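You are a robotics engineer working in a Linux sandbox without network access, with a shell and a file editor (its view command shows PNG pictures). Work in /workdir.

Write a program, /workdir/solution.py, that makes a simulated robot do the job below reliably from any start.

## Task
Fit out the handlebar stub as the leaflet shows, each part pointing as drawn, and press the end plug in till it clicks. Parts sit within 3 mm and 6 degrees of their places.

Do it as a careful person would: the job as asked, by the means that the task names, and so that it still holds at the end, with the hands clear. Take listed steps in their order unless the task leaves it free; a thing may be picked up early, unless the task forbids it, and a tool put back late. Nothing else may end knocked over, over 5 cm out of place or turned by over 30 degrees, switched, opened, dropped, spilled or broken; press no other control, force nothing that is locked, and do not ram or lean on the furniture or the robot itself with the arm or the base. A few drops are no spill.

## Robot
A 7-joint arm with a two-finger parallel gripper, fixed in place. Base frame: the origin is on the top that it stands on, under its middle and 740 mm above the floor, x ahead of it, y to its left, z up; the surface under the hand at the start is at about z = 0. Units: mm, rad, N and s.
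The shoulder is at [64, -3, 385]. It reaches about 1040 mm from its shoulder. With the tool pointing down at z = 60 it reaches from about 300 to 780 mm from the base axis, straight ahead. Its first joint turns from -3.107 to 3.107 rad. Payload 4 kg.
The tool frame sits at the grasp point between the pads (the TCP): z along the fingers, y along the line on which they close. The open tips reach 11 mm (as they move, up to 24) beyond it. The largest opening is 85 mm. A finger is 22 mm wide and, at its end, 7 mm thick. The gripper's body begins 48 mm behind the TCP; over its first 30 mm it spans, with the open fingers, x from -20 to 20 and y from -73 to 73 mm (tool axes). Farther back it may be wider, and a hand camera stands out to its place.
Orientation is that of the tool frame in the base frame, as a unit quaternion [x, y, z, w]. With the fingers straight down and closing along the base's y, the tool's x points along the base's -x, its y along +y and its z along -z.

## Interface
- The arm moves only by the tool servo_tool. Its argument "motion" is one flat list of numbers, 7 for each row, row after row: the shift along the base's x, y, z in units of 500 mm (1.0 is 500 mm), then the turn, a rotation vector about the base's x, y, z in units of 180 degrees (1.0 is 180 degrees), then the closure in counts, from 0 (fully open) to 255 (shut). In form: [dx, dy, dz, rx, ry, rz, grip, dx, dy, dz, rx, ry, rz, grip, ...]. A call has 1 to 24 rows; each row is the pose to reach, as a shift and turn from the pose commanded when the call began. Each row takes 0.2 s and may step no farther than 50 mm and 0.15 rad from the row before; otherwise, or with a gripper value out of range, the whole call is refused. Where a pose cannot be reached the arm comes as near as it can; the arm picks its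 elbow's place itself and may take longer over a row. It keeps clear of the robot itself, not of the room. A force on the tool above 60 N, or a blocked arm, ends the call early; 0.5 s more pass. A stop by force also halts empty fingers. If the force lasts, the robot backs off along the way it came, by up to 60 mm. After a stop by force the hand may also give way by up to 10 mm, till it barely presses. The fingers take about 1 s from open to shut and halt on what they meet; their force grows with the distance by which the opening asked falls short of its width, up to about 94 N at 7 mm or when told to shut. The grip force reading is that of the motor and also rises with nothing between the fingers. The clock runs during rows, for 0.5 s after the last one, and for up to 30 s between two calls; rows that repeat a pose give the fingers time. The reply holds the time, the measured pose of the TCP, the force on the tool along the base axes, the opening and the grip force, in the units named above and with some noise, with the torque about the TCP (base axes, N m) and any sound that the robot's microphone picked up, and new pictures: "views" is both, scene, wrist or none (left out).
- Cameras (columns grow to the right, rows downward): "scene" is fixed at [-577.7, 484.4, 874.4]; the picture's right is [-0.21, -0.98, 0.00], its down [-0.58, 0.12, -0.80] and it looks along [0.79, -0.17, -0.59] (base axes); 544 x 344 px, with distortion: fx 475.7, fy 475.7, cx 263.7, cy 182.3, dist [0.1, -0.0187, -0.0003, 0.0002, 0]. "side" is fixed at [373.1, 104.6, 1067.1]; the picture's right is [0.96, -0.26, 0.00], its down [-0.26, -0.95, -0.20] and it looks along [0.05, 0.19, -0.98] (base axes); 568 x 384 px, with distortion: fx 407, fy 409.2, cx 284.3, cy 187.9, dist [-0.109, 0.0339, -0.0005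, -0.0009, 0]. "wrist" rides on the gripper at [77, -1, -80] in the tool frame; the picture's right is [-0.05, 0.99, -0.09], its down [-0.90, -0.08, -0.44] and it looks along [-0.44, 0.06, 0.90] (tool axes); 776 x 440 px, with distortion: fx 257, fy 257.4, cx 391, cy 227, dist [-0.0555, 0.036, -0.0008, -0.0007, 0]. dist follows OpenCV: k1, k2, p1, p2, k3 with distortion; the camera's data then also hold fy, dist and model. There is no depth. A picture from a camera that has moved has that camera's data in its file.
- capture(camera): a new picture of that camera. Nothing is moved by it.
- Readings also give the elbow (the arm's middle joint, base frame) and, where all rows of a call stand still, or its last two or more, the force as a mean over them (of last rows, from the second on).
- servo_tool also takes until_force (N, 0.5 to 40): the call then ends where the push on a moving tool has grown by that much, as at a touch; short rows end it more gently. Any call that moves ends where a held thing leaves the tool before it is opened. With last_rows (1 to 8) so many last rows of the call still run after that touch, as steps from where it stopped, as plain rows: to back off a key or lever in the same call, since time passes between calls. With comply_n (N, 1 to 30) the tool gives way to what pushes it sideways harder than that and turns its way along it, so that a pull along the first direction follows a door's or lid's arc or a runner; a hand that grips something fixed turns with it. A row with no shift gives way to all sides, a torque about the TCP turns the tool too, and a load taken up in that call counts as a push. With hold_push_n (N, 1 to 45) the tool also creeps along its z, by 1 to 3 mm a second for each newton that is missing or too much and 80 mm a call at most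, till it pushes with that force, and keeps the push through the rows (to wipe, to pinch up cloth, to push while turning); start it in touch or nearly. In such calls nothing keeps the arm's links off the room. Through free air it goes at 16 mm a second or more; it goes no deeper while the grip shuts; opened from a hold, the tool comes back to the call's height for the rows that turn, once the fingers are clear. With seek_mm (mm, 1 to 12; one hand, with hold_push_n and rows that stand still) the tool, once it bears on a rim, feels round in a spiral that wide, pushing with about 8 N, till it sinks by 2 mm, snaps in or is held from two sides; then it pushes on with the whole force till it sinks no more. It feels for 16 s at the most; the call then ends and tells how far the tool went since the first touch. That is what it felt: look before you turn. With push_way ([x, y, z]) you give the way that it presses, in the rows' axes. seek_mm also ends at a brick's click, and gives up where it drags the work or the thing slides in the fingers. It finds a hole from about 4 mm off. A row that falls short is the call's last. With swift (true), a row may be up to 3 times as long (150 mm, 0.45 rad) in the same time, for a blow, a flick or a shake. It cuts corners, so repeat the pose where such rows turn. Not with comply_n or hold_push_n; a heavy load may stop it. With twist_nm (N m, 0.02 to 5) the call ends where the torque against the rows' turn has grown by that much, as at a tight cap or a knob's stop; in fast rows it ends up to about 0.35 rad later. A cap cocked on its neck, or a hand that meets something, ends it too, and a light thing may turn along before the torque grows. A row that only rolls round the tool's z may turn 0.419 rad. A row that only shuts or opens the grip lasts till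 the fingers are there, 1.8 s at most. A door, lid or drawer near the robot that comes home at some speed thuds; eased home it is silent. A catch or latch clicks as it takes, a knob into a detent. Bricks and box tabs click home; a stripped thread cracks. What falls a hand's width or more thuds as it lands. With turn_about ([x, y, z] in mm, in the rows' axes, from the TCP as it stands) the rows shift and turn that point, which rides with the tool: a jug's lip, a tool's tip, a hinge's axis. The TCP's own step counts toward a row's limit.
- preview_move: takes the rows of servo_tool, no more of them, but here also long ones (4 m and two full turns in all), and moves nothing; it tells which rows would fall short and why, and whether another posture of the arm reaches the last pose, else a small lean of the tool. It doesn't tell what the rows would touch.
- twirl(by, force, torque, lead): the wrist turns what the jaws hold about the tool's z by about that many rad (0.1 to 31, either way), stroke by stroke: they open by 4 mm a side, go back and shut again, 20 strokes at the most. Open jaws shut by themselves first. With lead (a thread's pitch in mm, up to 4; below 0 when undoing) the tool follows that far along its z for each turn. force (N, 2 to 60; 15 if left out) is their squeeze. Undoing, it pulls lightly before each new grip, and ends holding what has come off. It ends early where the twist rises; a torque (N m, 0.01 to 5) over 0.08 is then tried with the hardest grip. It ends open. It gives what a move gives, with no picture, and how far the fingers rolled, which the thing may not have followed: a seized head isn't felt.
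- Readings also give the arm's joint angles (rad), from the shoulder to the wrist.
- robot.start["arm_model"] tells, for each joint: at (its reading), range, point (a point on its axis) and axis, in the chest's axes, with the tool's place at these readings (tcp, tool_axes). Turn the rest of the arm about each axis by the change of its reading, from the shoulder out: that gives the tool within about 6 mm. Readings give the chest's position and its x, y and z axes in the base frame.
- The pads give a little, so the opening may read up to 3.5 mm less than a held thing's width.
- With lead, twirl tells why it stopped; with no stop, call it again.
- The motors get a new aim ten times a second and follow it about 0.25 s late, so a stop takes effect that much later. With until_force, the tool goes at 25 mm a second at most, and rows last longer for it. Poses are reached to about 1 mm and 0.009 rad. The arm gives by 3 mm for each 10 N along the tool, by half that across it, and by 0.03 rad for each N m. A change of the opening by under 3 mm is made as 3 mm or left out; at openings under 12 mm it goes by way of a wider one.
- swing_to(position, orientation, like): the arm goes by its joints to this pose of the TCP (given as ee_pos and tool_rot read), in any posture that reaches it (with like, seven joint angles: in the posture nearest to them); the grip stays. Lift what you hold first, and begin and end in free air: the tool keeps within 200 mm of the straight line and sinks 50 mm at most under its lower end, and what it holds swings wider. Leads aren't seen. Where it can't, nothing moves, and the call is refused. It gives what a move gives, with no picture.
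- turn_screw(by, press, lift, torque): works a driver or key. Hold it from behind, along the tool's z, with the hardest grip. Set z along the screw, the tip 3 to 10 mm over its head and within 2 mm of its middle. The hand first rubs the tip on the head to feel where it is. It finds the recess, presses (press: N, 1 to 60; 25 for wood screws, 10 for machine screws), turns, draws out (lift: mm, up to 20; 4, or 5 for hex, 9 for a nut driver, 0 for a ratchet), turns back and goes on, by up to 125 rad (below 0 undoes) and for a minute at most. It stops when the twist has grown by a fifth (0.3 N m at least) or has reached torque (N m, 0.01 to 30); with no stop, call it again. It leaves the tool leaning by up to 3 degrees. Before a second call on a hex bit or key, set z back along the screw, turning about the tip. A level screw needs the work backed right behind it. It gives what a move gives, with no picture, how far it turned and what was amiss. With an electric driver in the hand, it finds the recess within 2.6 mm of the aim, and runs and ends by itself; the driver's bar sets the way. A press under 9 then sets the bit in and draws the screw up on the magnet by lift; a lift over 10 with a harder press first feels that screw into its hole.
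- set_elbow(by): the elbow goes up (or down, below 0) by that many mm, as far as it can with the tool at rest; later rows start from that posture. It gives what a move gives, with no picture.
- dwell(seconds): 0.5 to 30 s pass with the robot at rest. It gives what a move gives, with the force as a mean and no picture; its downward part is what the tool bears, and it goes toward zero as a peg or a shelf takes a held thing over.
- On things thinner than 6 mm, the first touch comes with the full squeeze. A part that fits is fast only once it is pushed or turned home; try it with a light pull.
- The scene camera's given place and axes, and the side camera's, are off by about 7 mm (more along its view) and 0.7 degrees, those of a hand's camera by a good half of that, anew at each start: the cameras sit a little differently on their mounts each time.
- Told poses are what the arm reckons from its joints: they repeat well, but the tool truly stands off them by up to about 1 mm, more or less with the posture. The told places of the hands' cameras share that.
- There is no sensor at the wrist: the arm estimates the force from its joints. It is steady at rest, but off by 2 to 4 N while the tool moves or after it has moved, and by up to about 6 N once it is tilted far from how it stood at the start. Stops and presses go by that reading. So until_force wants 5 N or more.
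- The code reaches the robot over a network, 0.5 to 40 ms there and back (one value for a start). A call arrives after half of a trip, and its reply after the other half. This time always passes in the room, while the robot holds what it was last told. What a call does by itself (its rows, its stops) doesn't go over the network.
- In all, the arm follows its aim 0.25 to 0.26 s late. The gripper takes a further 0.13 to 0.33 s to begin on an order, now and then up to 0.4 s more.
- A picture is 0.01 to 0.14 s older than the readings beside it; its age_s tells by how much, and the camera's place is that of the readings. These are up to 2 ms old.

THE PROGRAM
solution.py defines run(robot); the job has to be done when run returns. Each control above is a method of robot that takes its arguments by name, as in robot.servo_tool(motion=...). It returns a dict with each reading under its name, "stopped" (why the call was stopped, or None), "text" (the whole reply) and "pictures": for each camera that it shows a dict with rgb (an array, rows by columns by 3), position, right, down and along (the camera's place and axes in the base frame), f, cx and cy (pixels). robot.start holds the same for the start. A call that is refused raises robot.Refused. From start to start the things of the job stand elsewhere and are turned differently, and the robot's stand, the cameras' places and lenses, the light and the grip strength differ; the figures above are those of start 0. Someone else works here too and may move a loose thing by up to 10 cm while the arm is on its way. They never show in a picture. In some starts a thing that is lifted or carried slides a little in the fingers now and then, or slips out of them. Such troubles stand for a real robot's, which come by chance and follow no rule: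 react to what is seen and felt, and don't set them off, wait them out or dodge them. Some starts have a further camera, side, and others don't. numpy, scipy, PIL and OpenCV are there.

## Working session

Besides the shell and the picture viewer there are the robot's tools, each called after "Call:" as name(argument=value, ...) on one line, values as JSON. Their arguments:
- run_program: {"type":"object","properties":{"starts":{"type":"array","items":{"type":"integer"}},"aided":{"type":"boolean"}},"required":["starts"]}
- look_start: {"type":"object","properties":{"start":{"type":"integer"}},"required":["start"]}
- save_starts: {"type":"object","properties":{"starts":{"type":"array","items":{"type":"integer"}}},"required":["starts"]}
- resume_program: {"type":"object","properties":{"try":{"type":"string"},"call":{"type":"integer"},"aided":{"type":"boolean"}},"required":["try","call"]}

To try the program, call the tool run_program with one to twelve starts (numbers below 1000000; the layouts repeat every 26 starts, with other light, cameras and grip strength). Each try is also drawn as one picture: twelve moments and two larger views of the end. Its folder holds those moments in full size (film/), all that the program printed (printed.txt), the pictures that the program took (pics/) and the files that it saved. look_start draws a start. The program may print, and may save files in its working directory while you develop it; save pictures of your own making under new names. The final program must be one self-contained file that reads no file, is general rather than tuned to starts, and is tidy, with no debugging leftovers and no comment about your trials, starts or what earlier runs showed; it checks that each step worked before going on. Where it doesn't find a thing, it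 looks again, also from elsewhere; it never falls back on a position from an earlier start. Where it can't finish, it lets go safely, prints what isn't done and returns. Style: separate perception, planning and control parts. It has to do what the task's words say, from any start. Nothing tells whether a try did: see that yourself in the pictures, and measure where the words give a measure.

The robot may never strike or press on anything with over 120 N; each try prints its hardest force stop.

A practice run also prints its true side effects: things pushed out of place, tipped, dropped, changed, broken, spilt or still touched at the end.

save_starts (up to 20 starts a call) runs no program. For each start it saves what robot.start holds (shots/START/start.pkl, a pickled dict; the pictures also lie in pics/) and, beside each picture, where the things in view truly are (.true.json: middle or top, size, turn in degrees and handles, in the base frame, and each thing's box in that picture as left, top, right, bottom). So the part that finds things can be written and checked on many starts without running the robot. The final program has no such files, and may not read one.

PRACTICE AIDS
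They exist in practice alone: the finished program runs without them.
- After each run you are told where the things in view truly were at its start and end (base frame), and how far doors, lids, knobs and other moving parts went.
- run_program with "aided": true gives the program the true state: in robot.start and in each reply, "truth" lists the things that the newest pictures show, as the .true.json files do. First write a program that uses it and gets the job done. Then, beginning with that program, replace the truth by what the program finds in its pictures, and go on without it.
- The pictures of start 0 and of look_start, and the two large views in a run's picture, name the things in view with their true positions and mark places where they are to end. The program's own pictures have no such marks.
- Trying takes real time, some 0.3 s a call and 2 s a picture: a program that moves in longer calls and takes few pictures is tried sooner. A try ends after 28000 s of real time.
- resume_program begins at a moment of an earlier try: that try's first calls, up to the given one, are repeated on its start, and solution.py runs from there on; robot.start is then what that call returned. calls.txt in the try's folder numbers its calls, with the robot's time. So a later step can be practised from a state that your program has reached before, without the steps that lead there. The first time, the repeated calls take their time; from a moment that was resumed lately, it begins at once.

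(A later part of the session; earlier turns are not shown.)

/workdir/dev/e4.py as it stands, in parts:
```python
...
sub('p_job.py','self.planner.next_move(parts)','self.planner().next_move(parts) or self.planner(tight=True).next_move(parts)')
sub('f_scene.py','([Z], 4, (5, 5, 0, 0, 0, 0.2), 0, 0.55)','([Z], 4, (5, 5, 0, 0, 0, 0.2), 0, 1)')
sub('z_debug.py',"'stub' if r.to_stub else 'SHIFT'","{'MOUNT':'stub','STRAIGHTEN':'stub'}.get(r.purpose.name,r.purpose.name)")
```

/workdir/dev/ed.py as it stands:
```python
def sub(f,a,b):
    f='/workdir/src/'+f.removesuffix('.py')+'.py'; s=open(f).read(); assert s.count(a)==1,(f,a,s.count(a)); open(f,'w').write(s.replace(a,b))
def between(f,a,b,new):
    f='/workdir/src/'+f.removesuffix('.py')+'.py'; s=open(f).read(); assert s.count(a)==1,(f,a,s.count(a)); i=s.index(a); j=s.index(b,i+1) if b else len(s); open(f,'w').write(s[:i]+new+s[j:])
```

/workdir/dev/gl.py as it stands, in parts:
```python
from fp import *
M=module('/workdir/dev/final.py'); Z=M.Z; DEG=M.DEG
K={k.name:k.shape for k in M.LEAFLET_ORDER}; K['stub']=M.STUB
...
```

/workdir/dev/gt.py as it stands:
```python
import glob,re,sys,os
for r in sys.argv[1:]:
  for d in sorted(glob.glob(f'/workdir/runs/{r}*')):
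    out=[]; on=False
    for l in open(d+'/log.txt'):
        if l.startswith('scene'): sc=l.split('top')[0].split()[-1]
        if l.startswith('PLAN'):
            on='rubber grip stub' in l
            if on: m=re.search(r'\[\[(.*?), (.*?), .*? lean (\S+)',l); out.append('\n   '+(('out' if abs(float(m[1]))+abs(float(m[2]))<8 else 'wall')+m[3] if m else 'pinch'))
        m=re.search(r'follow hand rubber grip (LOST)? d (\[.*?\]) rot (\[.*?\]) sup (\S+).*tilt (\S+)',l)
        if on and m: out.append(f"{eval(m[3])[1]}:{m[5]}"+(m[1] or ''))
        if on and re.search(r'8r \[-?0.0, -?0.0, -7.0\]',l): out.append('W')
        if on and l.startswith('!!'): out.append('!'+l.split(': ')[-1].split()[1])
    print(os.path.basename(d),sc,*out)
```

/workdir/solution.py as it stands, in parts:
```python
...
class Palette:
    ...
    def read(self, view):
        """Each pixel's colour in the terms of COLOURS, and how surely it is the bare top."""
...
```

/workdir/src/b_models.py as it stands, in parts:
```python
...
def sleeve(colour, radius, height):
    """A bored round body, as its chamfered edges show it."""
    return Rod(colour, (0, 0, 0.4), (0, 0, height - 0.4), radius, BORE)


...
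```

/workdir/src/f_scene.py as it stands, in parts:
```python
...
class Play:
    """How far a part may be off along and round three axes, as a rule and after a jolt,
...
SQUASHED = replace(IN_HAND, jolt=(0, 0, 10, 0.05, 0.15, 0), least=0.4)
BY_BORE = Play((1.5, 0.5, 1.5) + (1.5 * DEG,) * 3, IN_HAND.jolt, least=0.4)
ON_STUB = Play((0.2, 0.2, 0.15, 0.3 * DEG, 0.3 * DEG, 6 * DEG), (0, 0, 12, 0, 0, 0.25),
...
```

```bash
cd /workdir && cat src/b_models.py; cat build.sh
```

```text
# =============================================================================
# Models of the parts, the stub and the hand
# =============================================================================

BORE = 11.45
TUBE_RADIUS = 11.1
TUBE_TOP = 206.5
COLLAR_TOP = 22.0

# Logarithms of red over green and blue over green against white paper, and of the
# brightness against the top: the usual values, then their spreads.
COLOURS = {
    "teal": ((-0.15, 0.0, -0.3), (0.07, 0.08, 0.35)),
    "steel": ((0.02, 0.0, 0.0), (0.07, 0.1, 0.6)),
    "grey": ((-0.01, 0.02, -0.27), (0.05, 0.08, 0.3)),
    "white": ((-0.01, -0.01, 0.35), (0.05, 0.07, 0.25)),
    "black": ((0.06, -0.04, -1.3), (0.12, 0.18, 0.45)),
    "yellow": ((0.13, -0.85, 0.12), (0.1, 0.3, 0.3)),
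    "brass": ((0.26, -0.75, -0.3), (0.13, 0.3, 0.45)),
    "orange": ((0.52, -0.6, -0.1), (0.18, 0.35, 0.4)),
    "blue": ((-0.25, 0.68, -0.2), (0.25, 0.26, 0.5)),
}


def sleeve(colour, radius, height):
    """A bored round body, as its chamfered edges show it."""
    return Rod(colour, (0, 0, 0.4), (0, 0, height - 0.4), radius, BORE)


def mark(height, *corners):
    return [(x, y, height) for x, y in corners]


STUB = Shape(
    Box("teal", (-44.8, 44.8), (-34.8, 34.8), (0.3, 7.5)),
    Rod("teal", (0, 0, 7.5), (0, 0, COLLAR_TOP - 0.5), 17),
    Rod("steel", (0, 0, COLLAR_TOP), (0, 0, 186), TUBE_RADIUS, rims=(0,)),
    Rod("steel", (0, 0, 185), (0, 0, TUBE_TOP), TUBE_RADIUS, 8.9, rims=(1,)),
    marks=[mark(8, (21.6, -5.1), (31, -5.1), (31, -12.3), (44.5, 0), (31, 12.3),
                (31, 5.1), (21.6, 5.1))])
TUBE_END = Shape(Rod("steel", (0, 0, 170), (0, 0, TUBE_TOP), TUBE_RADIUS, 8.9, rims=(1,)))


@dataclass(frozen=True)
class Pinch:
    """A place for the pads on an upright part. Their lowest corner goes a depth below
    the centre. Yaws are the sides on which the hand's camera may be, and lean is the
    best lean toward that side (degrees). Spots tell where on the pads the centre may
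    lie, from -1 at one edge to 1 at the other."""

    centre: tuple
    width: float
    depth: float
    yaws: tuple = tuple(range(0, 360, 15))
    lean: float = 0
    cost: float = 0.0
    spots: tuple = (0,)


def awkward_pinch(width, height):
    """On the bored body from any side, if only with the edges of the pads."""
    return Pinch((0, 0, height / 2), width, height / 2 - 1.5, tuple(range(0, 360, 10)),
                 cost=2.5, spots=(0, -0.8, 0.8))


@dataclass(frozen=True, eq=False)
class Kind:
    """A kind of part. Its frame has z along the bore and, once it is fitted as the
    leaflet draws it, x along the arrow on the stub's foot. A round one is the same at
    any turn about z, a reversible one when turned over about x. Handles are further
    pinches, only good for turning it on the tube. Fallen lists the directions that may
    point up when it lies on another face. Spans are the centres, directions and widths
    of the pinches that then suit it best. The tolerance is the angle (degrees) by which
    it may point wrong, its middle within 3 mm. Slides are the heights over its seat at
    which it may be let go, with their costs. Lead is how far it has to be on the tube
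    to stay there, and push the force that this may take."""

    name: str
    height: float
    shape: Shape
    pinches: tuple
    fallen: tuple
    handles: tuple = ()
    spans: tuple = ()
    round: bool = False
    reversible: bool = False
    soft: bool = False
    tolerance: float = 6
    slides: tuple = ((0, 0), (5, 0.6), (12, 1.2), (25, 2))
    lead: float = 3.5
    push: float = 9

    def tilt(self, up):
        """How far from upright it is with this direction up."""
        return np.arccos(np.clip(abs(up[2]) if self.reversible else up[2], -1, 1))

    def stands(self, pose):
        return self.tilt(pose.R[2]) < 4 * DEG

    def reversal(self, scale):
        return Pose(turn(X * np.pi), self.height * scale * Z)


BLADE = [(50.1, 0, 14.5), (45.2, 0, 35.4), (46.1, 0, 60.1), (53.1, 0, 90.6), (60.1, 0, 102.6)]

SHIFTER = Kind(
    "gear shifter", 14,
    Shape(sleeve("grey", 15.6, 14),
          Box("grey", (-48.6, -14.6), (-15.1, 15.1), (0.8, 13.5)),
          Box("yellow", (-71.4, -48.6), (-11.7, -5.2), (2.9, 13.1)),
          marks=[mark(14, (-44.4, -6.1), (-22, -6.1), (-22, 6.1), (-44.4, 6.1))]),
    pinches=(Pinch((-34, 0, 7), 31, 5.5, (180,)), Pinch((-30, 0, 7), 31, 5.5, (0,)),
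             Pinch((0, 0, 7), 31.2, 5.5, (-15, 0, 15), cost=0.5), awkward_pinch(31.2, 14),
             Pinch((-42, 0, 7), 31, 5.5, (180,), cost=0.8, spots=(0, -0.6, 0.6)),
             Pinch((-16.5, 0, 7), 64.4, 5.5, (90, 270), cost=1.5, spots=(-0.7, 0.7))),
    handles=(Pinch((-66, -8.5, 8), 6.5, 4, (180,), cost=5),),
    fallen=(-Z, Y, -Y))
LEVER = Kind(
    "brake lever", 16,
    Shape(sleeve("steel", 15.7, 16),
          Box("steel", (-22.7, -15), (-5.6, 5.6), (2.4, 13.4)),
          Box("steel", (15, 58), (-6.4, 6.4), (0.8, 15.2)),
          *[Rod("black", a, b, 5, rims=()) for a, b in zip(BLADE[:3], BLADE[1:4])],
          Rod("black", BLADE[3], BLADE[4], 5, rims=(1,))),
    pinches=(Pinch((53, 0, 90), 10, 12, (180,), lean=-10),
             Pinch((53, 0, 90), 10, 12, (0,), cost=0.8), awkward_pinch(31.4, 16)),
    fallen=((-0.16, 1, 0), (-0.16, -1, 0), (-1, 0, 0.07)))
BELL = Kind(
    "bell", 12,
    Shape(sleeve("black", 15, 12),
          Box("black", (-5.8, 5.8), (-22.1, -14), (0.6, 4)),
          Box("black", (-5.8, 5.8), (-22.1, -19), (4, 25.4)),
          Rod("brass", (0, -22.1, 21.4), (0, -27.8, 21.4), 17.6, rims=(0,)),
          Dome("brass", (0, -27.3, 21.4), (0, -40.8, 21.4), 17.6)),
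    pinches=(Pinch((0, 0, 6), 30, 4.5, (75, 105, 45, 135)),
             Pinch((0, 0, 6), 30, 4.5, (90, 60, 120), cost=0.2),
             Pinch((0, -25, 21.4), 35.2, 10, (90, 270), cost=0.8), awkward_pinch(30, 12)),
    handles=(Pinch((0, -26, 21.4), 35, 10, (270, 255, 285), cost=1.2, spots=(-0.5,)),
             Pinch((0, -26, 21.4), 35, 10, (240, 300), cost=2, spots=(-0.8,))),
    fallen=(Y, (0, 0.41, 0.91), (0, -0.59, -0.81), (1, -0.1, 0.1), (-1, -0.1, 0.1),
            (0.92, 0.15, 0.37), (-0.92, 0.15, 0.37)),
    spans=(((0, -12.9, 15.5), Y, 56),))
RING = Kind(
    "lock ring", 10, Shape(sleeve("orange", 16, 10)),
    pinches=(Pinch((0, 0, 5), 32, 3.5),), fallen=(X,), round=True, reversible=True,
    slides=((0, 0), (15, 0.4), (30, 0.75), (45, 1.1)))
GRIP = Kind(
    "rubber grip", 96, Shape(sleeve("black", 15.5, 96)),
    pinches=(Pinch((0, 0, 82), 31, 13),), fallen=(X,), round=True, reversible=True, soft=True,
    slides=((0, 0), (5, 0.1), (15, 0.4), (30, 1), (44, 1.1), (48, 1.4)))
BAR_END = Kind(
    "bar end", 24,
    Shape(sleeve("blue", 16.5, 24),
          Box("blue", (-23, -15.5), (-5.7, 5.7), (6.2, 17.8)),
          Rod("blue", (13, 0, 12), (114.1, 0, 12), 11.1, rims=(1,))),
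    pinches=(Pinch((0, 0, 12), 33, 9, (165, 195)),
             Pinch((0, 0, 12), 33, 9, (-15, 15), cost=0.3),
             Pinch((40, 0, 12), 22.2, 9, (0, 180), cost=0.6),
             Pinch((80, 0, 12), 22.2, 9, (0, 180), cost=3.5), awkward_pinch(33, 24)),
    fallen=((-0.05, 1, 0),), spans=(((0, 13.5, 12), Z, 24), ((0, -13.5, 12), Z, 24)),
    reversible=True, tolerance=3.7)
PLUG = Kind(
    "end plug", 9,
    Shape(Rod("white", (0, 0, 0.3), (0, 0, 7.8), 14),
          Rod("white", (0, 0, -14), (0, 0, 0.3), 8.3, rims=(0,))),
    pinches=(Pinch((0, 0, 4), 28, 5),), fallen=(-Z, (0.93, 0, 0.37), X), round=True,
    slides=((4, 0),), lead=5, push=18)

LEAFLET_ORDER = (SHIFTER, LEVER, BELL, RING, GRIP, RING, BAR_END, PLUG)

MAST = np.array([-70, 115])
ROBOT_STAND = Body(Shape(Box("black", (-130, 135), (-145, 230), (0, 115)),
                         Rod("black", (*MAST, 100), (*MAST, 700), 90),
                         Rod("white", (60, 0, 100), (60, 0, 440), 75)), Pose())

OPENINGS, COUNTS = (0, 13.1, 31.9, 52.1, 69.5, 85.2), (255, 215, 160, 100, 50, 0)
PAD_WIDTH, PAD_LENGTH, PAD_THICKNESS = 22, 37.5, 7
PAD_MIDDLE = Pose(p=14 * Z)
OPEN_PAD_EDGES = np.vstack([
    line_samples(*np.multiply(line, (1, side, 1)), pitch) for side in (-1, 1) for *line, pitch in [
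        ((-11, 42.6, -22), (-11, 42.6, 6), 1), ((-6, 42.6, 11), (6, 42.6, 11), 1),
        ((9.6, 44, 9.6), (9.6, 48.5, 9.6), 0.3), ((11, 44, -26.5), (11, 49, -26.5), 0.5),
        ((9, 42.6, -26.5), (-9, 42.6, -26.5), 2)]])


def finger_reach(opening):
    """How far the finger tips stand beyond the TCP: they swing on links."""
    return 24 - 57.15 + np.sqrt(57.15 ** 2 - (opening / 2 - 6.2) ** 2)


def link(a, b, width, thickness):
    """A bar of a finger's linkage between two (y, z) places of the tool frame."""
    a, b = np.array([0, *a]), np.array([0, *b])
    slant = turn(X * np.arctan2(a[1] - b[1], b[2] - a[2]))
    return Box("black", (-width / 2, width / 2), (-thickness / 2, thickness / 2),
               (-4, np.linalg.norm(b - a) + 4), Pose(slant, a))


def finger_solids(opening):
    tip, y = finger_reach(opening), opening / 2
    knee = np.interp(opening, (13, 85), (56, 63)), np.interp(opening, (13, 85), (-63, -84))
    solids = []
    for side in (-1, 1):
        solids += [
            Box("black", (-11, 11), (side * y, side * (y + PAD_THICKNESS)), (tip - PAD_LENGTH, tip)),
            Box("black", (-7.5, 7.5), (side * (y + 6), side * (y + 13)), (tip - 42, tip - 4.5)),
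            link((side * (y + 7.5), tip - 45), (side * (y + 24), tip - 48), 27, 13),
            link((side * (y + 7), tip - 45), (side * 12.7, -76), 37, 12),
            link((side * (y + 25), tip - 48), (side * knee[0], knee[1]), 39, 12),
            link((side * 30, -84), (side * knee[0], knee[1]), 20, 20)]
    return solids


PALM = (Box("black", (-16, 16), (-24, 24), (-70, -48)),
        Box("black", (-18, 18), (-42, 42), (-100, -66)),
        Rod("black", (0, 0, -97), (0, 0, -250), 39))


def hand_in_sight(tool, opening):
    """What the hand's camera sees of the hand."""
    return Body(Shape(*finger_solids(opening), *PALM), tool)


class Hand:
    """The gripper with its camera, whose pose is given, in the tool frame."""

    def __init__(self, camera):
        self.wrist = Shape(*PALM,
                           Rod("white", (0, 0, -245), (0, 0, -350), 52),
                           Box("black", (-55, -33), (-18, 18), (-116, -79)),
                           Box("white", (30, 77), (-47, 47), (-162, -136)),
                           Box("black", (-13, 13), (-13, 13), (-27, -1), camera),
                           Rod("black", (35, 0, -117), camera((0, 0, -18)), 7))

    @lru_cache(64)
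    def pieces(self, opening):
        """Pads, links and wrist, each with the distance that it keeps from things."""
        fingers = finger_solids(opening)
        pads = fingers[0], fingers[len(fingers) // 2]
        return ((Shape(*pads), 1), (Shape(*[s for s in fingers if s not in pads]), 3),
                (self.wrist, 6))
#!/bin/bash
cd /workdir; cat src/[a-z]_*.py > dev/sol.py; cat src/[a-y]_*.py > dev/final.py
if [ "$1" = final ]; then cp dev/final.py solution.py; else cp dev/sol.py solution.py; fi
```

```bash
cd /workdir && cp -r src dev/src_old10 && python - <<'E'
import sys
sys.path.insert(0,'/workdir/dev')
from ed import *
sub('b_models.py','sleeve("black", 15.5, 96)','sleeve("black", 15.2, 96)')
sub('f_scene.py','BY_BORE = Play((1.5, 0.5, 1.5)','BY_BORE = Play((0.05, 0.5, 0.05)')
E
cat src/h_plan.py
```

```text
# =============================================================================
# Planning
# =============================================================================

def tool_turn(yaw, lean=0.0):
    """The tool pointing down with its camera toward yaw; a lean lowers the camera."""
    return turn(Z * yaw) @ turn(Y * lean) @ np.diag([1.0, -1.0, -1.0])


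class Kinematics:
    """The arm's postures with the elbow up."""

    def __init__(self, start):
        model = start["arm_model"]
        chest = Pose(np.transpose(start["chest axes"]), start["chest position"])
        self.known = np.array(model["at"])
        self.limits = np.array(model["range"])
        self.pivots, self.axes = chest(model["point"]), unit(model["axis"]) @ chest.R.T
        self.tool = chest @ Pose(Rotation.from_matrix(model["tool_axes"]).as_matrix().T, model["tcp"])
        self.stretched, pivots, axes = self.forward(np.zeros(7))
        self.senses = np.sign(axes[:, 1] + axes[:, 2])
        self.shoulder = np.append(pivots[0, :2], pivots[1, 2])
        self.sideways = pivots[5, 1] - pivots[0, 1]
        self.upper, self.fore, self.hand = np.diff([*pivots[1::2, 2], self.stretched.p[2]])
        self.spans = (abs(self.upper + self.fore * np.exp(1j * (self.limits[3, 1] - 0.04))),
                      self.upper + self.fore - 11)

    def forward(self, joints):
        """The tool's pose, and each joint's pivot and axis."""
        moved, pivots, axes = Pose(), [], []
        for pivot, axis, angle in zip(self.pivots, self.axes, joints - self.known):
            pivots.append(moved(pivot))
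            axes.append(moved.R @ axis)
            moved = moved @ Pose().turned(turn(axis * angle), pivot)
        return moved @ self.tool, np.array(pivots), np.array(axes)

    def wrist(self, tool):
        """The wrist's place from the shoulder."""
        return tool((0, 0, -self.hand)) - self.shoulder

    def reaches(self, tool):
        wrist = self.wrist(tool)
        return np.hypot(*wrist[:2]) > 150 and self.spans[0] < np.linalg.norm(wrist) < self.spans[1]

    def drawn_in(self, tool):
        """The tool's pose, drawn toward the robot as far as it takes to reach it."""
        wrist = self.wrist(tool)
        excess = np.hypot(*wrist[:2]) - np.sqrt((self.spans[1] - 1) ** 2 - wrist[2] ** 2)
        return tool.shifted(-max(excess, 0) * heading(bearing(wrist)))

    def posture(self, tool, near=None):
        """Joint angles for a pose in reach, continuing those of a pose nearby."""
        wrist = self.wrist(tool)
        radius = np.hypot(*wrist[:2])
        out = np.sqrt(radius ** 2 - self.sideways ** 2)
        waist = bearing(wrist) - np.arcsin(self.sideways / radius)
        elbow = np.arccos(np.clip((out ** 2 + wrist[2] ** 2 - self.upper ** 2 - self.fore ** 2)
                                  / (2 * self.upper * self.fore), -1, 1))
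        lift = np.arctan2(out, wrist[2]) - np.arctan2(
            self.fore * np.sin(elbow), self.upper + self.fore * np.cos(elbow))
        rest = (turn(Z * waist) @ turn(Y * (lift + elbow))).T @ tool.R @ self.stretched.R.T
        joints = self.senses * [waist, lift, 0, elbow, np.arctan2(rest[1, 2], rest[0, 2]),
                                angle_between(rest[:, 2], Z), np.arctan2(rest[2, 1], -rest[2, 0])]
        near = np.zeros(7) if near is None else near
        if abs(wrap(joints[4] - near[4])) > np.pi / 2 + abs(joints[5]):
            joints[4:] = joints[4] + np.pi, -joints[5], joints[6] + np.pi
        return near + wrap(joints - near)

    def postures(self, poses, joints=None):
        """Joint angles for poses that follow one another."""
        return np.array([joints := self.posture(pose, joints) for pose in poses])

    def line(self, joints, start, end):
        """Poses of the tool on a straight line, rolling the way that the joints allow."""
        first, last, poses = self.posture(start, joints), self.posture(end), []
        for share in np.linspace(0, 1, 2 + int(start.distance(end, 0) / 15 + np.abs(last - first).max() * 10)):
            between, rolled = start.toward(end, share), self.forward(first + share * (last - first))[0].R
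            along = unit(start.R[:, 2] + share * (end.R[:, 2] - start.R[:, 2]))
            poses.append(Pose(turn_onto(rolled[:, 2], along) @ rolled, between.p))
        return poses

    def legs(self, joints, tool):
        """Poses and postures that lead from the joints to the tool's pose without sinking."""
        start = self.forward(joints)[0]
        low, high = (self.limits + (0.02, -0.02)).T
        end, legs = np.clip(self.posture(tool), low, high), []
        for share in np.linspace(0, 1, 2 + int(np.abs(end - joints).max()))[1:-1]:
            posture = joints + share * (end - joints)
            pose = self.forward(posture)[0]
            tilt = angle_between(pose.R[2], start.R[2] + share * (tool.R[2] - start.R[2]))
            height = start.toward(tool, share).p[2] + 80 * tilt
            raised = self.posture(self.drawn_in(pose.shifted((height - pose.p[2]) * Z)), posture)
            raised[5] = min(raised[5], high[5] - 0.15)
            legs.append((self.forward(raised)[0], posture))
        return legs + [(tool, end)]

    def strain(self, joints):
        """Grows from 0 as joints come near their ends and the upper arm near the robot's
        mast; over 1 the other joints can't make up for it."""
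        upper_arm = np.linspace(self.shoulder, self.forward(joints)[1][3], 20)[:, :2]
        crowding = max(0, 140 - np.linalg.norm(upper_arm - MAST, axis=1).min()) / 60
        joints = joints.copy()
        if abs(joints[5]) < 0.25:
            joints[4], joints[6] = 0, joints[4] + joints[6]
        room = np.minimum(joints - self.limits[:, 0], self.limits[:, 1] - joints)
        return crowding + max(0, 0.7 - 2 * room[[4, 6]].min(), 1.2 - 6 * room[[0, 1, 5]].min())


# Looks at a place: the camera's side (degrees from the far one), how far out and how high.
FIRST_LOOKS = ((150, 100, 400), (90, 60, 400))
SURVEY = ((150, 160, 345), (120, 15, 300), (90, 160, 345), (30, 160, 345), (0, 15, 300),
          (-30, 160, 345), (-90, 160, 345), (-120, 15, 300), (-150, 160, 345))
SEARCH = ((135, 70, 330), (45, 70, 330), (-45, 70, 330), (-135, 70, 330))
INSPECTION = ((150, 80, 305), (30, 80, 305), (-90, 80, 305))
STRAIGHT_DOWN = ((90, 0, 305), (-90, 0, 305), (0, 0, 305))


def viewpoints(kinematics, place, looks):
    """The tool's poses for those of the looks that the arm can take."""
    poses = []
    for side, out, height in looks:
        yaw = bearing(place - kinematics.shoulder) + side * DEG
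        tool = Pose(tool_turn(yaw, -out / 16 * DEG), place + out * heading(yaw) + height * Z)
        poses.append(kinematics.drawn_in(tool))
    return [p for p in poses if kinematics.reaches(p) and kinematics.strain(kinematics.posture(p)) < 1]


LEANS = range(-55, 46, 5)


@dataclass(frozen=True, eq=False)
class Grasp:
    """The tool's pose in a part's frame. Grasps of one family mount a part alike. Some
    have a finger in the part's bore; outward ones have both there, and hold by opening."""

    tool: Pose
    width: float
    cost: float = 0.0
    family: tuple = ()
    in_bore: bool = False
    outward: bool = False

    @property
    def spot(self):
        return self.tool(PAD_MIDDLE.p)


def pinching_pose(centre, width, depth, yaw, lean, spot=0):
    """The tool's pose with the centre at a spot of the pads' breadth at its height."""
    side, slope = (1 if lean >= 0 else -1), max(np.tan(abs(lean)), 1e-6)
    far = max(-depth / slope, depth * slope - PAD_WIDTH / np.cos(lean))
    corner = centre - depth * Z - side * np.interp(spot, (-1, 1), (far, depth * slope)) * heading(yaw)
    rotation = tool_turn(yaw, lean)
    return Pose(rotation, corner - rotation @ (side * PAD_WIDTH / 2, 0, finger_reach(width)))


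@lru_cache(16)
def grasps_of(kind, scale, turning=False):
    """All grasps of an upright part, the best first."""
    found = [Grasp(pinching_pose(np.multiply(p.centre, scale), p.width * scale,
                                 (p.depth + 1.5) * scale - 1.5, yaw * DEG, lean * DEG, spot),
                   p.width * scale, p.cost + abs(lean - p.lean) / (50 if lean > 0 else 35) + abs(spot),
                   (p, lean, 0 if kind.round else yaw, spot))
             for p in kind.pinches + kind.handles * turning
             for yaw in p.yaws for lean in LEANS for spot in p.spots]
    return sorted(found, key=lambda grasp: grasp.cost)


@lru_cache(16)
def bore_grasps(kind, scale, outward):
    """The grasps that keep an upright sleeve round, the best first: by its wall, with the
    corner of one pad in its bore, or outward, with the corners of both."""
    chord, found = 8.5 if outward else 14 * scale, []
    inner, outer = np.sqrt((BORE * scale) ** 2 - chord ** 2 / 4), kind.shape.solids[0].radius * scale
    width, radius, sides = ((2 * (inner - PAD_THICKNESS), 0, (0,)) if outward
                            else (outer - inner, (inner + outer) / 2, (-90, 90)))
    for lean, side, yaw in lattice((45, 35, 25, -25, -35, -45), sides, ALL_YAWS).reshape(-1, 3):
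        centre = kind.height * scale * Z + radius * heading(yaw + side * DEG)
        tool = pinching_pose(centre, width, chord * np.sin(2 * abs(lean) * DEG) / 2, yaw, lean * DEG)
        found.append(Grasp(tool, width, (45 - abs(lean)) / 40 + 1.5 * (lean < 0), (lean, side), True, outward))
    return sorted(found, key=lambda grasp: grasp.cost)


def fallen_grasps(kind, body):
    """All grasps of a part that lies on another face."""
    up, floor, found = body.pose.R[2], body.bottom, []
    waists = [waist for solid in kind.shape.solids for waist in solid.waists(up)]
    for i, (centre, across, width) in enumerate([*waists, *kind.spans]):
        if abs(across @ up) < 0.3 and 8 < width < 60:
            cost = np.linalg.norm(centre - kind.shape.middle) / 40 if i < len(waists) else -1
            cost += 2 * (abs(across @ up) > 0.15)
            centre, width = body.point(centre), width * body.scale
            for side, lean, spot in lattice((-90, 90), LEANS, (0, -0.5, 0.5)).reshape(-1, 3):
                tool = body.pose.inverse() @ pinching_pose(
                    centre, width, min(centre[2] - floor - 0.8, max(8, width / 4)),
                    bearing(body.pose.R @ across) + side * DEG, lean * DEG, spot)
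                if kind.reversible and tool.R[2, 2] > 0:
                    tool = kind.reversal(body.scale) @ tool
                found.append(Grasp(tool, width, cost + abs(lean) / 100 + abs(spot), (*centre, side, spot)))
    return found


def rough_grasps(body):
    """Grasps from all sides that are good enough to draw a body over the top, the best first."""
    floor, found = body.bottom, []
    for centre in [body.point(solid.ball[0]) for solid in body.shape.solids if solid.ball[1] > 12]:
        for spot, lean, yaw in lattice((0, -0.7, 0.7), LEANS[::2], ALL_YAWS).reshape(-1, 3):
            tool = pinching_pose(centre, 30, min(centre[2] - floor - 0.8, 8), yaw, lean * DEG, spot)
            x, y, z = tool.local(body.skin).T
            between = y[(np.abs(x) < PAD_WIDTH / 2 + 1) & (z < finger_reach(30) + 1)]
            width = np.ptp(between) if len(between) else 0
            if 8 < width < 65:
                tool = tool @ Pose(p=(between.min() + width / 2) * Y)
                found.append(Grasp(body.pose.inverse() @ tool, width,
                                   max(0, width - 33) / 8 + abs(lean) / 60 + 2 * abs(spot)))
    return sorted(found, key=lambda grasp: grasp.cost)


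@dataclass(frozen=True)
class Release:
    """How a part is let go over the origin of a level top, and how it then comes to lie."""

    held: Pose
    lying: Pose
    cost: float


def best_release(kind, scale, grasp, hand):
    """The release that leaves a part most nearly upright after the shortest fall."""
    shape, away, best = kind.shape, -grasp.tool.R[:, 2], None
    middle, axis = shape.middle * scale, unit(np.cross(away, Z))
    pieces = [(middle - grasp.tool(piece.corners), distance) for spare in (0, 9)
              for piece, distance in hand.pieces(round(grasp.width + spare))]
    for tilt in np.arange(0, angle_between(away, Z) + DEG, 5 * DEG):
        held = turn(axis * tilt)
        height = max(shape.standing_height(held[2]) * scale + 0.3,
                     *[(arms @ held[2]).max() + distance for arms, distance in pieces])
        fall = height - shape.standing_height(held[2]) * scale
        if best is None or best.cost > 0.3 + fall / 4:
            rest = max((shape.settled(*turn(axis * (tilt + doubt))[2].round(2)) for doubt in (0, 10 * DEG)),
                       key=kind.tilt) if tilt else Z
            rest = Z if rest[2] > 0.99 else rest
            low = shape.standing_height(rest) * scale + 0.3
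            best = cheapest([best, Release(
                Pose(held, height * Z) @ Pose(p=-middle),
                Pose(turn_onto(held @ rest, Z) @ held, low * Z) @ Pose(p=-middle),
                0.3 * (tilt > 0) + fall / 4 + (height - low) / 12 + 4 * kind.tilt(rest))])
    return best


@dataclass(eq=False)
class Access:
    """A way for the hand to a body: poses from the grasp up to where the arm may swing."""

    body: Body
    grasp: Grasp
    opening: float
    poses: list
    cost: float
    blockers: list

    @property
    def free_opening(self):
        """The opening at which the fingers are free of the body."""
        return 0 if self.grasp.outward else self.opening

    def at_height(self, height):
        x, y, z = np.transpose([pose.p for pose in self.poses])
        return Pose(self.poses[0].R, (np.interp(height, z, x), np.interp(height, z, y), height))

    def stretch(self, start, end):
        """The poses on the way from one height of the tool to another."""
        passed = [pose for pose in self.poses if (pose.p[2] - start) * (pose.p[2] - end) < 0]
        return passed[::-1 if end < start else 1] + [self.at_height(end)]

    def in_grasp(self, grasp):
        return replace(self, grasp=grasp, body=self.body.at(self.poses[0] @ grasp.tool.inverse()))

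    def ending_at(self, tool):
        return replace(self, poses=[tool.shifted(pose.p - self.poses[0].p) for pose in self.poses])

    def passing(self, tool):
        return self.ending_at(tool.shifted(self.poses[0].p - self.at_height(tool.p[2]).p))


Purpose = Enum("Purpose", "MOUNT SHIFT DRAG STRAIGHTEN")


@dataclass
class Move:
    """Which part to take next, how to take it and how to put it on the stub or the top."""

    purpose: Purpose
    part: Part
    picking: Access
    placing: Access

    @property
    def cost(self):
        return self.picking.cost + self.placing.cost


def cheapest(options):
    return min(filter(None, options), key=lambda option: option.cost, default=None)


HEADROOM = 22


class Planner:
    """Chooses grasps and ways for the hand in the scene as it stands. A tight planner
    keeps no margin from the things that aren't modelled, and would rather mount a part
    in an awkward grasp than clear another out of the way."""
< truncated lines 316-395 >
...              strain + 0.3 * aside.any() + 0.2 * (spare < 18), [])
                    found = cheapest([found, self.checked(option, part, on_stub)])
                    if found and found.cost < option.cost + 0.2 and not found.blockers:
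                        break
                if found:
                    return found
        return None

    def checked(self, access, part, on_stub):
        """The access with the cost of tight places and of loose parts in its way, or None."""
        poses, opening, body = access.poses, access.opening, access.body
        if (not self.over_relief(poses, opening)
                or not access.grasp.in_bore and self.clearance(poses, opening, body) < 0):
            return None
        tightest, blockers = 20, []
        for fixed in [self.scene.stub, *[p.body for p in self.scene.stack if p is not part], ROBOT_STAND]:
            room = self.clearance(poses, opening, fixed, None if on_stub else body)
            if room < (0 if on_stub else 2):
                return None
            tightest = tightest if on_stub else min(tightest, room)
        for other in self.scene.loose:
            if other is not part:
                room = self.clearance(poses, opening, other.body, body)
                if room < 2.5 or (on_stub and body.distance(other.body.skin).min() < 3):
                    blockers.append(other)
                else:
                    tightest = min(tightest, room)
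        clearing = len(blockers) * (self.clearing_cost if on_stub else self.BLOCKED)
        return replace(access, blockers=blockers, cost=access.cost + max(0, 10 - tightest) / 15 + clearing)

    def low_route(self, part, grasp, joints, source, goal):
        """Poses that carry a part from one way to another no higher than the things round
        it call for, or None. The arm would drop its elbow rather than roll its forearm far."""
        kinematics, relief, held = self.kinematics, self.scene.relief, part.body.at(grasp.tool.inverse())
        heights = np.maximum(self.heights, self.scene.level)
        for body in self.scene.bodies(part) + [ROBOT_STAND]:
            np.maximum.at(heights, relief.index(body.skin), body.skin[:, 2])
        heights = ndimage.maximum_filter(heights, 5) + HEADROOM
        skin = np.vstack([held.skin] + [shape.skin(10) for shape, _ in self.hand.pieces(round(grasp.width))])
        line = kinematics.line(joints, *(way.at_height(way.poses[0].p[2] + 50) for way in (source, goal)))
        places = np.array([pose.p for pose in line])
        lifts = [max(0, (heights[relief.index(points)] - points[:, 2]).max()) for points in (p(skin) for p in line)]
        needs = np.minimum(places[:, 2] + lifts, max(source.poses[-1].p[2], goal.poses[-1].p[2]))
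        levels = [needs[np.hypot(*(places - place).T[:2]) < 70].max() for place in places]
        route = [kinematics.drawn_in(pose.shifted((min(max(levels[:i + 1]), max(levels[i:])) - pose.p[2]) * Z))
                 for i, pose in enumerate(line)]
        if not all(kinematics.reaches(a) and np.hypot(*(a.p - b.p)[:2]) < 25 for a, b in zip(route, line)):
            return None
        postures = kinematics.postures(route, joints)
        return route if np.ptp(postures[:, 4]) < 2.1 and self.arm_strain(postures) <= 1 else None

    def picking(self, part, grasp):
        """The best way to a loose part, the grasp's own cost included."""
        body = part.body
        poses = [body.pose] + [body.pose @ part.kind.reversal(body.scale)] * part.kind.reversible
        way = cheapest(self.access(part, body.at(pose), grasp) for pose in poses
                       if (pose.R @ grasp.tool.R)[2, 2] < -0.4)
        return way and replace(way, cost=way.cost + grasp.cost)

    def mounting(self, part, grasp, yaws=None):
        """The best way to bring a part down the stub. Where the hand has no room, the
        part slides the last bit."""
        seat, best = self.scene.seat(part), None
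        for slide, cost in part.kind.slides:
            for yaw in yaws or (ALL_YAWS if part.kind.round else [0]):
                if best is None or best.cost > cost + 0.25:
                    body = seat.at(seat.pose @ Pose(turn(Z * yaw), slide * Z))
                    found = self.access(part, body, grasp, on_stub=True)
                    best = cheapest([best, found and replace(found, cost=found.cost + cost)])
        return best

    def mountings(self, part):
        """The ways to mount a part in its better grasps, the best first. A soft one is held
        outward if its bore is narrower than a finger, else by its wall and outward in turn."""
        ways, found, kind = {}, [], part.kind
        outward = 2 * BORE * self.scale < PAD_WIDTH or part.attempts % 2 == 1
        for grasp in bore_grasps(kind, self.scale, outward) if kind.soft else grasps_of(kind, self.scale):
            if all(grasp.cost < way.grasp.cost + way.cost + 0.5 for way in found):
                if grasp.family not in ways:
                    ways[grasp.family] = self.mounting(part, grasp)
                if ways[grasp.family]:
                    found.append(ways[grasp.family].in_grasp(grasp))
        return sorted(found, key=lambda way: way.grasp.cost + way.cost)

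    def release(self, part, grasp):
        return best_release(part.kind, self.scale, grasp, self.hand)

    def righting_grasps(self, part, body):
        """The grasps of a fallen part, first those in which it can best be stood up.
        Spots at which that has been tried before come later."""
        def cost(grasp):
            tries = sum(np.linalg.norm(grasp.spot - other.spot) < 15 for other in part.tried)
            return grasp.cost + self.release(part, grasp).cost + tries

        return sorted((replace(grasp, cost=cost(grasp)) for grasp in fallen_grasps(part.kind, body)),
                      key=lambda grasp: grasp.cost)

    def handiness(self, part):
        """How free, how easy to reach and how far from the top's edges each place on it is;
        0 where there is no room."""
        scene, relief = self.scene, self.scene.relief
        free = np.isinf(self.heights)
        for body in scene.bodies(part) + [*map(scene.seat, scene.parts), ROBOT_STAND, *self.reserved]:
            free[relief.index(body.skin)] = False
        radius = np.linalg.norm((relief.places - self.kinematics.shoulder)[..., :2], axis=2)
        room, inland = relief.depth_in(free & relief.nearby), relief.depth_in(relief.top)
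        return (200 + np.minimum(room, 110) + inland / 4 - np.abs(radius - 510) / 4) * (room > 35)

    def roomy_places(self, part):
        """Places on the top for a part, the handiest first, and one near where it is."""
        places, score = self.scene.relief.places, self.handiness(part)
        peaks = (score == ndimage.maximum_filter(score, 11)) & (score > 0)
        near = (score - np.linalg.norm(places - part.body.middle, axis=2)).argmax()
        found = [*places[peaks][np.argsort(-score[peaks])[:5]], places.reshape(-1, 3)[near]]
        return [(x, y, self.scene.level) for x, y, _ in found]

    def sites(self, part, lying):
        """Level frames on the top for a part that will lie so, each with the cost of
        taking it from there as the next move needs, the best first."""
        body, wanted, found = part.body.at(lying), {}, []
        upright = part.kind.stands(lying)
        for grasp in ([way.grasp for way in self.mountings(part)] if upright
                      else self.righting_grasps(part, body)):
            wanted.setdefault(grasp.family, grasp)
        for rank, place in enumerate(self.roomy_places(part)):
            frames = [Pose(turn(Z * yaw), place) for yaw in ALL_YAWS[::2]]
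            ways = [cheapest(self.access(part, body.at(frame @ lying), grasp)
                             for grasp in list(wanted.values())[:3]) for frame in frames]
            ways = [cheapest(ways)] * len(ways) if part.kind.round and upright else ways
            found += [((way.cost if way else self.BLOCKED) + rank / 10, frame)
                      for way, frame in zip(ways, frames)]
        return sorted(found, key=lambda option: option[0])

    def track_is_free(self, part, picking, end):
        """Whether a part that was taken so can go just over the top to the tool's end pose."""
        kinematics, relief, start = self.kinematics, self.scene.relief, picking.poses[0]
        joints, width = kinematics.posture(start, kinematics.posture(picking.poses[-1])), picking.grasp.width
        for i, share in enumerate(np.linspace(0, 1, 2 + int(start.distance(end, 100) / 15))[1:]):
            tool = start.toward(end, share)
            body, joints = part.body.at(tool @ picking.grasp.tool.inverse()), kinematics.posture(tool, joints)
            if (not kinematics.reaches(tool) or kinematics.strain(joints) > 0.7
                    or not self.over_relief([tool], width)
                    or i > 1 and np.isfinite(self.heights[relief.index(body.skin)]).any()
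                    or any(self.clearance([tool, tool], width, other, body) < min(2 * i, 5)
                           for other in self.scene.bodies(part) + [ROBOT_STAND])):
                return False
        return True

    def carrying_cost(self, part, picking, placing):
        """Grows with the height from which a part could fall between two ways."""
        joints = self.kinematics.posture(picking.poses[0], self.kinematics.posture(picking.poses[-1]))
        route = self.low_route(part, picking.grasp, joints, picking, placing) or placing.poses
        return max(0, max(pose.p[2] for pose in route) - placing.poses[0].p[2] - 100) / 300

    def setting_down(self, part, grasp, picking=None, drawn=False):
        """The best way to put a held part on the top, or None. A part that is drawn from
        where it was picked needs a free track."""
        release, best = self.release(part, grasp), None
        key = (part, *release.lying.R.round(1).ravel())
        if key not in self.known_sites:
            self.known_sites[key] = self.sites(part, release.lying)
        for cost, frame in self.known_sites[key]:
            body = part.body.at(frame @ release.held)
            if cost < (best.cost if best else 2 if drawn else np.inf) and body.distance_moved(part.body) > 25:
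                way = self.access(part, body, grasp, aslant=not part.kind.stands(release.held))
                if way and not way.blockers and (not drawn or self.track_is_free(part, picking, way.poses[0])):
                    cost += self.carrying_cost(part, picking, way) if picking and not drawn else 0
                    best = cheapest([best, replace(way, cost=way.cost + cost)])
        return best

    def shifting(self, part, waiting=()):
        """A move that brings a part to a better place or stands it up, or first shifts
        one that is in its way."""
        pickings = []
        for grasp in (grasps_of(part.kind, self.scale) if part.upright
                      else self.righting_grasps(part, part.body)):
            if sum(way.cost < grasp.cost + 0.2 for way in pickings) < 6:
                way = self.picking(part, grasp)
                if way and not set(way.blockers) & set(waiting):
                    pickings.append(way)
        pickings.sort(key=lambda way: way.cost)
        free, best = [way for way in pickings if not way.blockers][:8], None
        for purpose in [Purpose.DRAG] * bool(part.upright) + [Purpose.SHIFT]:
            moves = (Move(purpose, part, way, self.setting_down(part, way.grasp, way, purpose is Purpose.DRAG))
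                     for way in free)
            best = best or cheapest(move for move in moves if move.placing)
        for blocker in dict.fromkeys(p for way in pickings for p in way.blockers):
            best = best or self.shifting(blocker, (*waiting, part))
        return best or self.dragging(part)

    def dragging(self, part):
        """A move that draws a part out of a spot where it can't be taken, or None."""
        body = part.body
        shifts = np.array([0 * Z] + [far * heading(yaw) for far in (60, 120) for yaw in ALL_YAWS[::2]])
        scores = self.handiness(part)[self.scene.relief.index(body.middle + shifts)]
        shifts = [shifts[i] for i in np.argsort(-scores) if scores[i] > scores[0] + 10]
        for picking in (self.access(part, body, grasp) for grasp in rough_grasps(body) if shifts):
            for shift in shifts if picking and not picking.blockers else ():
                placing = self.access(part, body.at(body.pose.shifted(shift)), picking.grasp)
                if placing and not placing.blockers and self.track_is_free(part, picking, placing.poses[0]):
                    return Move(Purpose.DRAG, part, picking, placing)
        return None

    def straightening(self, part):
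        """A move that turns a fitted part toward its seat and brings it down, or None.
        One that is down already is best taken far from the tube."""
        scene, down = self.scene, self.scene.is_down(part)
        yaw = scene.yaw_on_stub(part.body)
        yaw -= 0 if part.kind.round else np.clip(yaw, -40 * DEG, 40 * DEG)
        turned = part.body.at(scene.seat(part).pose @ Pose(turn(Z * yaw)))
        for grasp in sorted(grasps_of(part.kind, self.scale, bool(down)),
                            key=lambda grasp: grasp.cost - down * np.hypot(*grasp.spot[:2]) / 10):
            picking = self.access(part, part.body, grasp, on_stub=True, aslant=down)
            if picking and all(self.clearance([picking.poses[0]] * 2, grasp.width, other.body) > -1
                               for other in scene.stack if other is not part):
                placing = (self.access(part, turned, grasp, on_stub=True, aslant=True) if down
                           else self.mounting(part, grasp, [yaw]))
                if placing and not picking.blockers + placing.blockers:
                    return Move(Purpose.STRAIGHTEN, part, picking, placing)
        return None

    def next_move(self, parts):
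        """The move that brings one of these like parts nearer to being fitted, or None."""
        placings, best = self.mountings(parts[0]), None
        if not placings:
            return None
        if placings[0].blockers:
            self.reserved = [Body(self.hand.wrist, placings[0].poses[0])]
        for move in filter(None, map(self.shifting, placings[0].blockers + self.scene.overhung_by(parts[0]))):
            return move
        for placing in placings:
            for part in parts:
                promising = not best or placing.grasp.cost + placing.cost < best.cost
                if part.upright and promising and not placing.blockers:
                    picking = self.picking(part, placing.grasp)
                    if picking and not picking.blockers:
                        best = cheapest([best, Move(Purpose.MOUNT, part, picking, placing)])
        for part in parts:
            best = best or self.shifting(part)
        return best
```

```bash
cd /workdir && ./build.sh && python -c "import ast;ast.parse(open('solution.py').read())" && grep -n "solids\[0\].radius" src/*.py
```

```text
src/h_plan.py:176:    inner, outer = np.sqrt((BORE * scale) ** 2 - chord ** 2 / 4), kind.shape.solids[0].radius * scale
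```

Call:
run_program(starts=[77,79,74,78], aided=true)

```text
start 77: the program ran to its end; ended at 954 s after 387 calls; force stops 0; side effects: none; picture: runs/089_start77/film.png
truly, at the start (base frame, mm): gear shifter middle [558.0, 367.0, 6.0], turned -151.0 degrees; brake lever middle [202.0, 390.0, 50.0], turned 147.0 degrees; brass bell middle [549.0, 245.0, 19.0], turned 57.0 degrees; lock ring middle [369.0, 387.0, 4.0], turned 76.0 degrees; rubber grip middle [316.0, 166.0, 46.0], turned 84.0 degrees; lock ring middle [414.0, 291.0, 4.0], turned -122.0 degrees; blue bar end middle [510.0, 128.0, 11.0], turned -3.0 degrees; end plug middle [269.0, 435.0, 11.0], turned -35.0 degrees; handlebar leaflet middle [456.0, 605.0, 139.0], turned 2.0 degrees
truly, at the end (base frame, mm): gear shifter middle [292.0, 281.0, 28.0], turned 2.0 degrees; brake lever middle [339.0, 282.0, 85.0], turned 1.0 degrees; brass bell middle [319.0, 269.0, 69.0], turned 0.0 degrees; lock ring middle [319.0, 282.0, 66.0], turned -161.0 degrees; rubber grip middle [319.0, 282.0, 117.0], turned 38.0 degrees; lock ring middle [319.0, 282.0, 168.0], turned -121.0 degrees; blue bar end middle [364.0, 283.0, 184.0], turned 2.0 degrees; end plug middle [319.0, 282.0, 196.0], turned 57.0 degrees; brass thumb nut middle [30.0, 263.0, 113.0], turned 2.0 degrees; clamping flange middle [30.0, 263.0, 100.0], turned 2.0 degrees; felt wheel middle [30.0, 263.0, 86.0], turned 2.0 degrees; worn wheel middle [30.0, 263.0, 67.0], turned 2.0 degrees; handlebar leaflet middle [456.0, 605.0, 139.0], turned 2.0 degrees

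start 79: the program ran to its end; ended at 1059 s after 423 calls; force stops 0; side effects: none; picture: runs/089_start79/film.png
truly, at the start (base frame, mm): gear shifter middle [663.0, 272.0, 1.0], turned -134.0 degrees; brake lever middle [784.0, 69.0, 48.0], turned 149.0 degrees; brass bell middle [806.0, 301.0, 14.0], turned -118.0 degrees; lock ring middle [891.0, 297.0, -1.0], turned 90.0 degrees; rubber grip middle [366.0, 122.0, 43.0], turned -175.0 degrees; lock ring middle [453.0, 122.0, -1.0], turned 29.0 degrees; blue bar end middle [636.0, 105.0, 6.0], turned 135.0 degrees; end plug middle [591.0, 349.0, 5.0], turned -20.0 degrees; brass thumb nut middle [256.0, 223.0, 107.0], turned 1.0 degrees; clamping flange middle [256.0, 223.0, 93.0], turned 1.0 degrees; felt wheel middle [256.0, 223.0, 80.0], turned 1.0 degrees; worn wheel middle [256.0, 223.0, 61.0], turned 1.0 degrees; arbor shaft middle [256.0, 223.0, 58.0], turned 1.0 degrees; arbor leaflet middle [128.0, 539.0, 118.0], turned 1.0 degrees; new wheel middle [91.0, 200.0, 3.0], turned 22.0 degrees
truly, at the end (base frame, mm): gear shifter middle [517.0, 240.0, 24.0], turned 2.0 degrees; brake lever middle [567.0, 241.0, 85.0], turned 1.0 degrees; brass bell middle [546.0, 228.0, 68.0], turned 1.0 degrees; lock ring middle [546.0, 241.0, 174.0], turned -164.0 degrees; rubber grip middle [546.0, 241.0, 120.0], turned -150.0 degrees; lock ring middle [546.0, 241.0, 65.0], turned -149.0 degrees; blue bar end middle [593.0, 243.0, 191.0], turned 2.0 degrees; end plug middle [546.0, 241.0, 203.0], turned -4.0 degrees; brass thumb nut middle [256.0, 223.0, 107.0], turned 1.0 degrees; clamping flange middle [256.0, 223.0, 93.0], turned 1.0 degrees; felt wheel middle [256.0, 223.0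, 80.0], turned 1.0 degrees; worn wheel middle [256.0, 223.0, 61.0], turned 1.0 degrees; arbor shaft middle [256.0, 223.0, 58.0], turned 1.0 degrees; handlebar leaflet middle [655.0, 546.0, 118.0], turned 1.0 degrees

start 74: the program ran to its end; ended at 939 s after 395 calls; force stops 0; side effects: none; picture: runs/089_start74/film.png
truly, at the start (base frame, mm): gear shifter middle [648.0, 197.0, -3.0], turned -42.0 degrees; brake lever middle [636.0, -39.0, 40.0], turned 163.0 degrees; brass bell middle [644.0, 278.0, 9.0], turned 163.0 degrees; lock ring middle [341.0, 155.0, -5.0], turned 111.0 degrees; rubber grip middle [432.0, 309.0, 36.0], turned 26.0 degrees; lock ring middle [648.0, 123.0, -5.0], turned 33.0 degrees; blue bar end middle [440.0, 94.0, 2.0], turned 122.0 degrees; end plug middle [379.0, 269.0, 2.0], turned -163.0 degrees; brass thumb nut middle [215.0, 208.0, 101.0], turned -6.0 degrees
truly, at the end (base frame, mm): gear shifter middle [478.0, 192.0, 18.0], turned -6.0 degrees; brake lever middle [524.0, 188.0, 75.0], turned -6.0 degrees; brass bell middle [503.0, 178.0, 59.0], turned -6.0 degrees; lock ring middle [504.0, 190.0, 157.0], turned 3.0 degrees; rubber grip middle [504.0, 190.0, 106.0], turned -45.0 degrees; lock ring middle [504.0, 190.0, 56.0], turned -95.0 degrees; blue bar end middle [547.0, 185.0, 172.0], turned -6.0 degrees; end plug middle [504.0, 190.0, 184.0], turned -94.0 degrees; brass thumb nut middle [215.0, 208.0, 101.0], turned -6.0 degrees; clamping flange middle [215.0, 208.0, 88.0], turned -6.0 degrees; felt wheel middle [215.0, 208.0, 74.0], turned -6.0 degrees; worn wheel middle [215.0, 208.0, 56.0], turned -6.0 degrees; handlebar leaflet middle [729.0, 449.0, 116.0], turned 1.0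 degrees

start 78: the program ran to its end; ended at 1465 s after 605 calls; force stops 0; side effects: none; picture: runs/089_start78/film.png
truly, at the start (base frame, mm): gear shifter middle [436.0, 219.0, 7.0], turned 64.0 degrees; brake lever middle [479.0, 441.0, 50.0], turned -68.0 degrees; brass bell middle [288.0, 412.0, 19.0], turned -139.0 degrees; lock ring middle [657.0, 321.0, 5.0], turned -64.0 degrees; rubber grip middle [143.0, 333.0, 45.0], turned 31.0 degrees; lock ring middle [538.0, 163.0, 5.0], turned 38.0 degrees; blue bar end middle [617.0, 238.0, 11.0], turned 12.0 degrees; end plug middle [382.0, 394.0, 11.0], turned -112.0 degrees; brass thumb nut middle [83.0, 282.0, 110.0], turned 6.0 degrees; clamping flange middle [83.0, 282.0, 97.0], turned 6.0 degrees; felt wheel middle [83.0, 282.0, 83.0], turned 6.0 degrees; worn wheel middle [83.0, 282.0, 65.0], turned 6.0 degrees; arbor shaft middle [83.0, 282.0, 62.0], turned 6.0 degrees; arbor leaflet middle [-68.0, 587.0, 136.0], turned 6.0 degrees; scrap tray middle [-51.0, 390.0, 13.0], turned -15.0 degrees
truly, at the end (base frame, mm): gear shifter middle [344.0, 318.0, 28.0], turned 5.0 degrees; brake lever middle [391.0, 322.0, 84.0], turned 5.0 degrees; brass bell middle [372.0, 308.0, 68.0], turned 5.0 degrees; lock ring middle [371.0, 320.0, 166.0], turned 81.0 degrees; rubber grip middle [371.0, 320.0, 116.0], turned -132.0 degrees; lock ring middle [371.0, 321.0, 66.0], turned -93.0 degrees; blue bar end middle [414.0, 325.0, 182.0], turned 6.0 degrees; end plug middle [371.0, 320.0, 193.0], turned 118.0 degrees; brass thumb nut middle [83.0, 282.0, 110.0], turned 6.0 degrees; clamping flange middle [83.0, 282.0, 97.0], turned 6.0 degrees; felt wheel middle [83.0, 282.0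, 83.0], turned 6.0 degrees; worn wheel middle [83.0, 282.0, 65.0], turned 6.0 degrees; handlebar leaflet middle [461.0, 635.0, 136.0], turned 5.0 degrees; arbor shaft middle [83.0, 282.0, 62.0], turned 6.0 degrees
```

```bash
cd /workdir && python dev/sm.py 089_ | cut -c1-220; python dev/gt.py 089_ | cut -c1-220
```

```text
089_start74 shifter:25, lever:-10, bell:40, ring:45, STRAIGHTEN, bell:25, grip:tip, ring:0, end:0, plug:0, snap, !All parts are, MB 484 cpu 97 | shifter 0.1/0.4(0.6)/0.51 lever 0.0/-0.0(0.2)/0.55 bell 0.0/0.7(0.9)/0.54 r
089_start77 shifter DRAG 0, shifter:25, lever:-5, bell:30, ring:45, grip:tip, seek, ring:25, end:0, plug:0, snap, !All parts are, MB 496 cpu 104 | shifter 0.2/0.5(0.1)/0.48 lever 0.1/-0.5(0.1)/0.50 bell 0.1/-1.8(-0.2)/0.
089_start78 shifter:25, lever:-10, bell:-10, ring:45, grip:tip, STRAIGHTEN, bell:25, ring:0, thud, !slipped out, ring>tip, ring:0, thud, !slipped out, ring>tip, ring:0, thud, !slipped out, ring:0, end:0, plug:5, snap, !A
089_start79 shifter DRAG 0, shifter:25, lever:-10, bell:30, !slid in, bell:30, ring:45, grip:tip, seek, ring>35, ring:0, end:0, plug:0, snap, !All parts are, MB 498 cpu 121 | shifter 0.1/0.1(-0.5)/0.57 lever 0.1/-0.4/0.4
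089_start74 0.945 
   out45 0.1:0/0 0.3:2/1 0.3:0/0 -0.6:0/1
089_start77 0.966 
   wall45 -0.5:1/0 0.2:2/2 0.3:0/0 0.3:0/0
089_start78 0.941 
   out45 0.4:0/0 0.6:1/0 -0.0:0/1 0.1:0/1
089_start79 1.026 
   wall45 -0.5:1/0 0.1:2/2 -0.2:0/0 0.5:1/0
```

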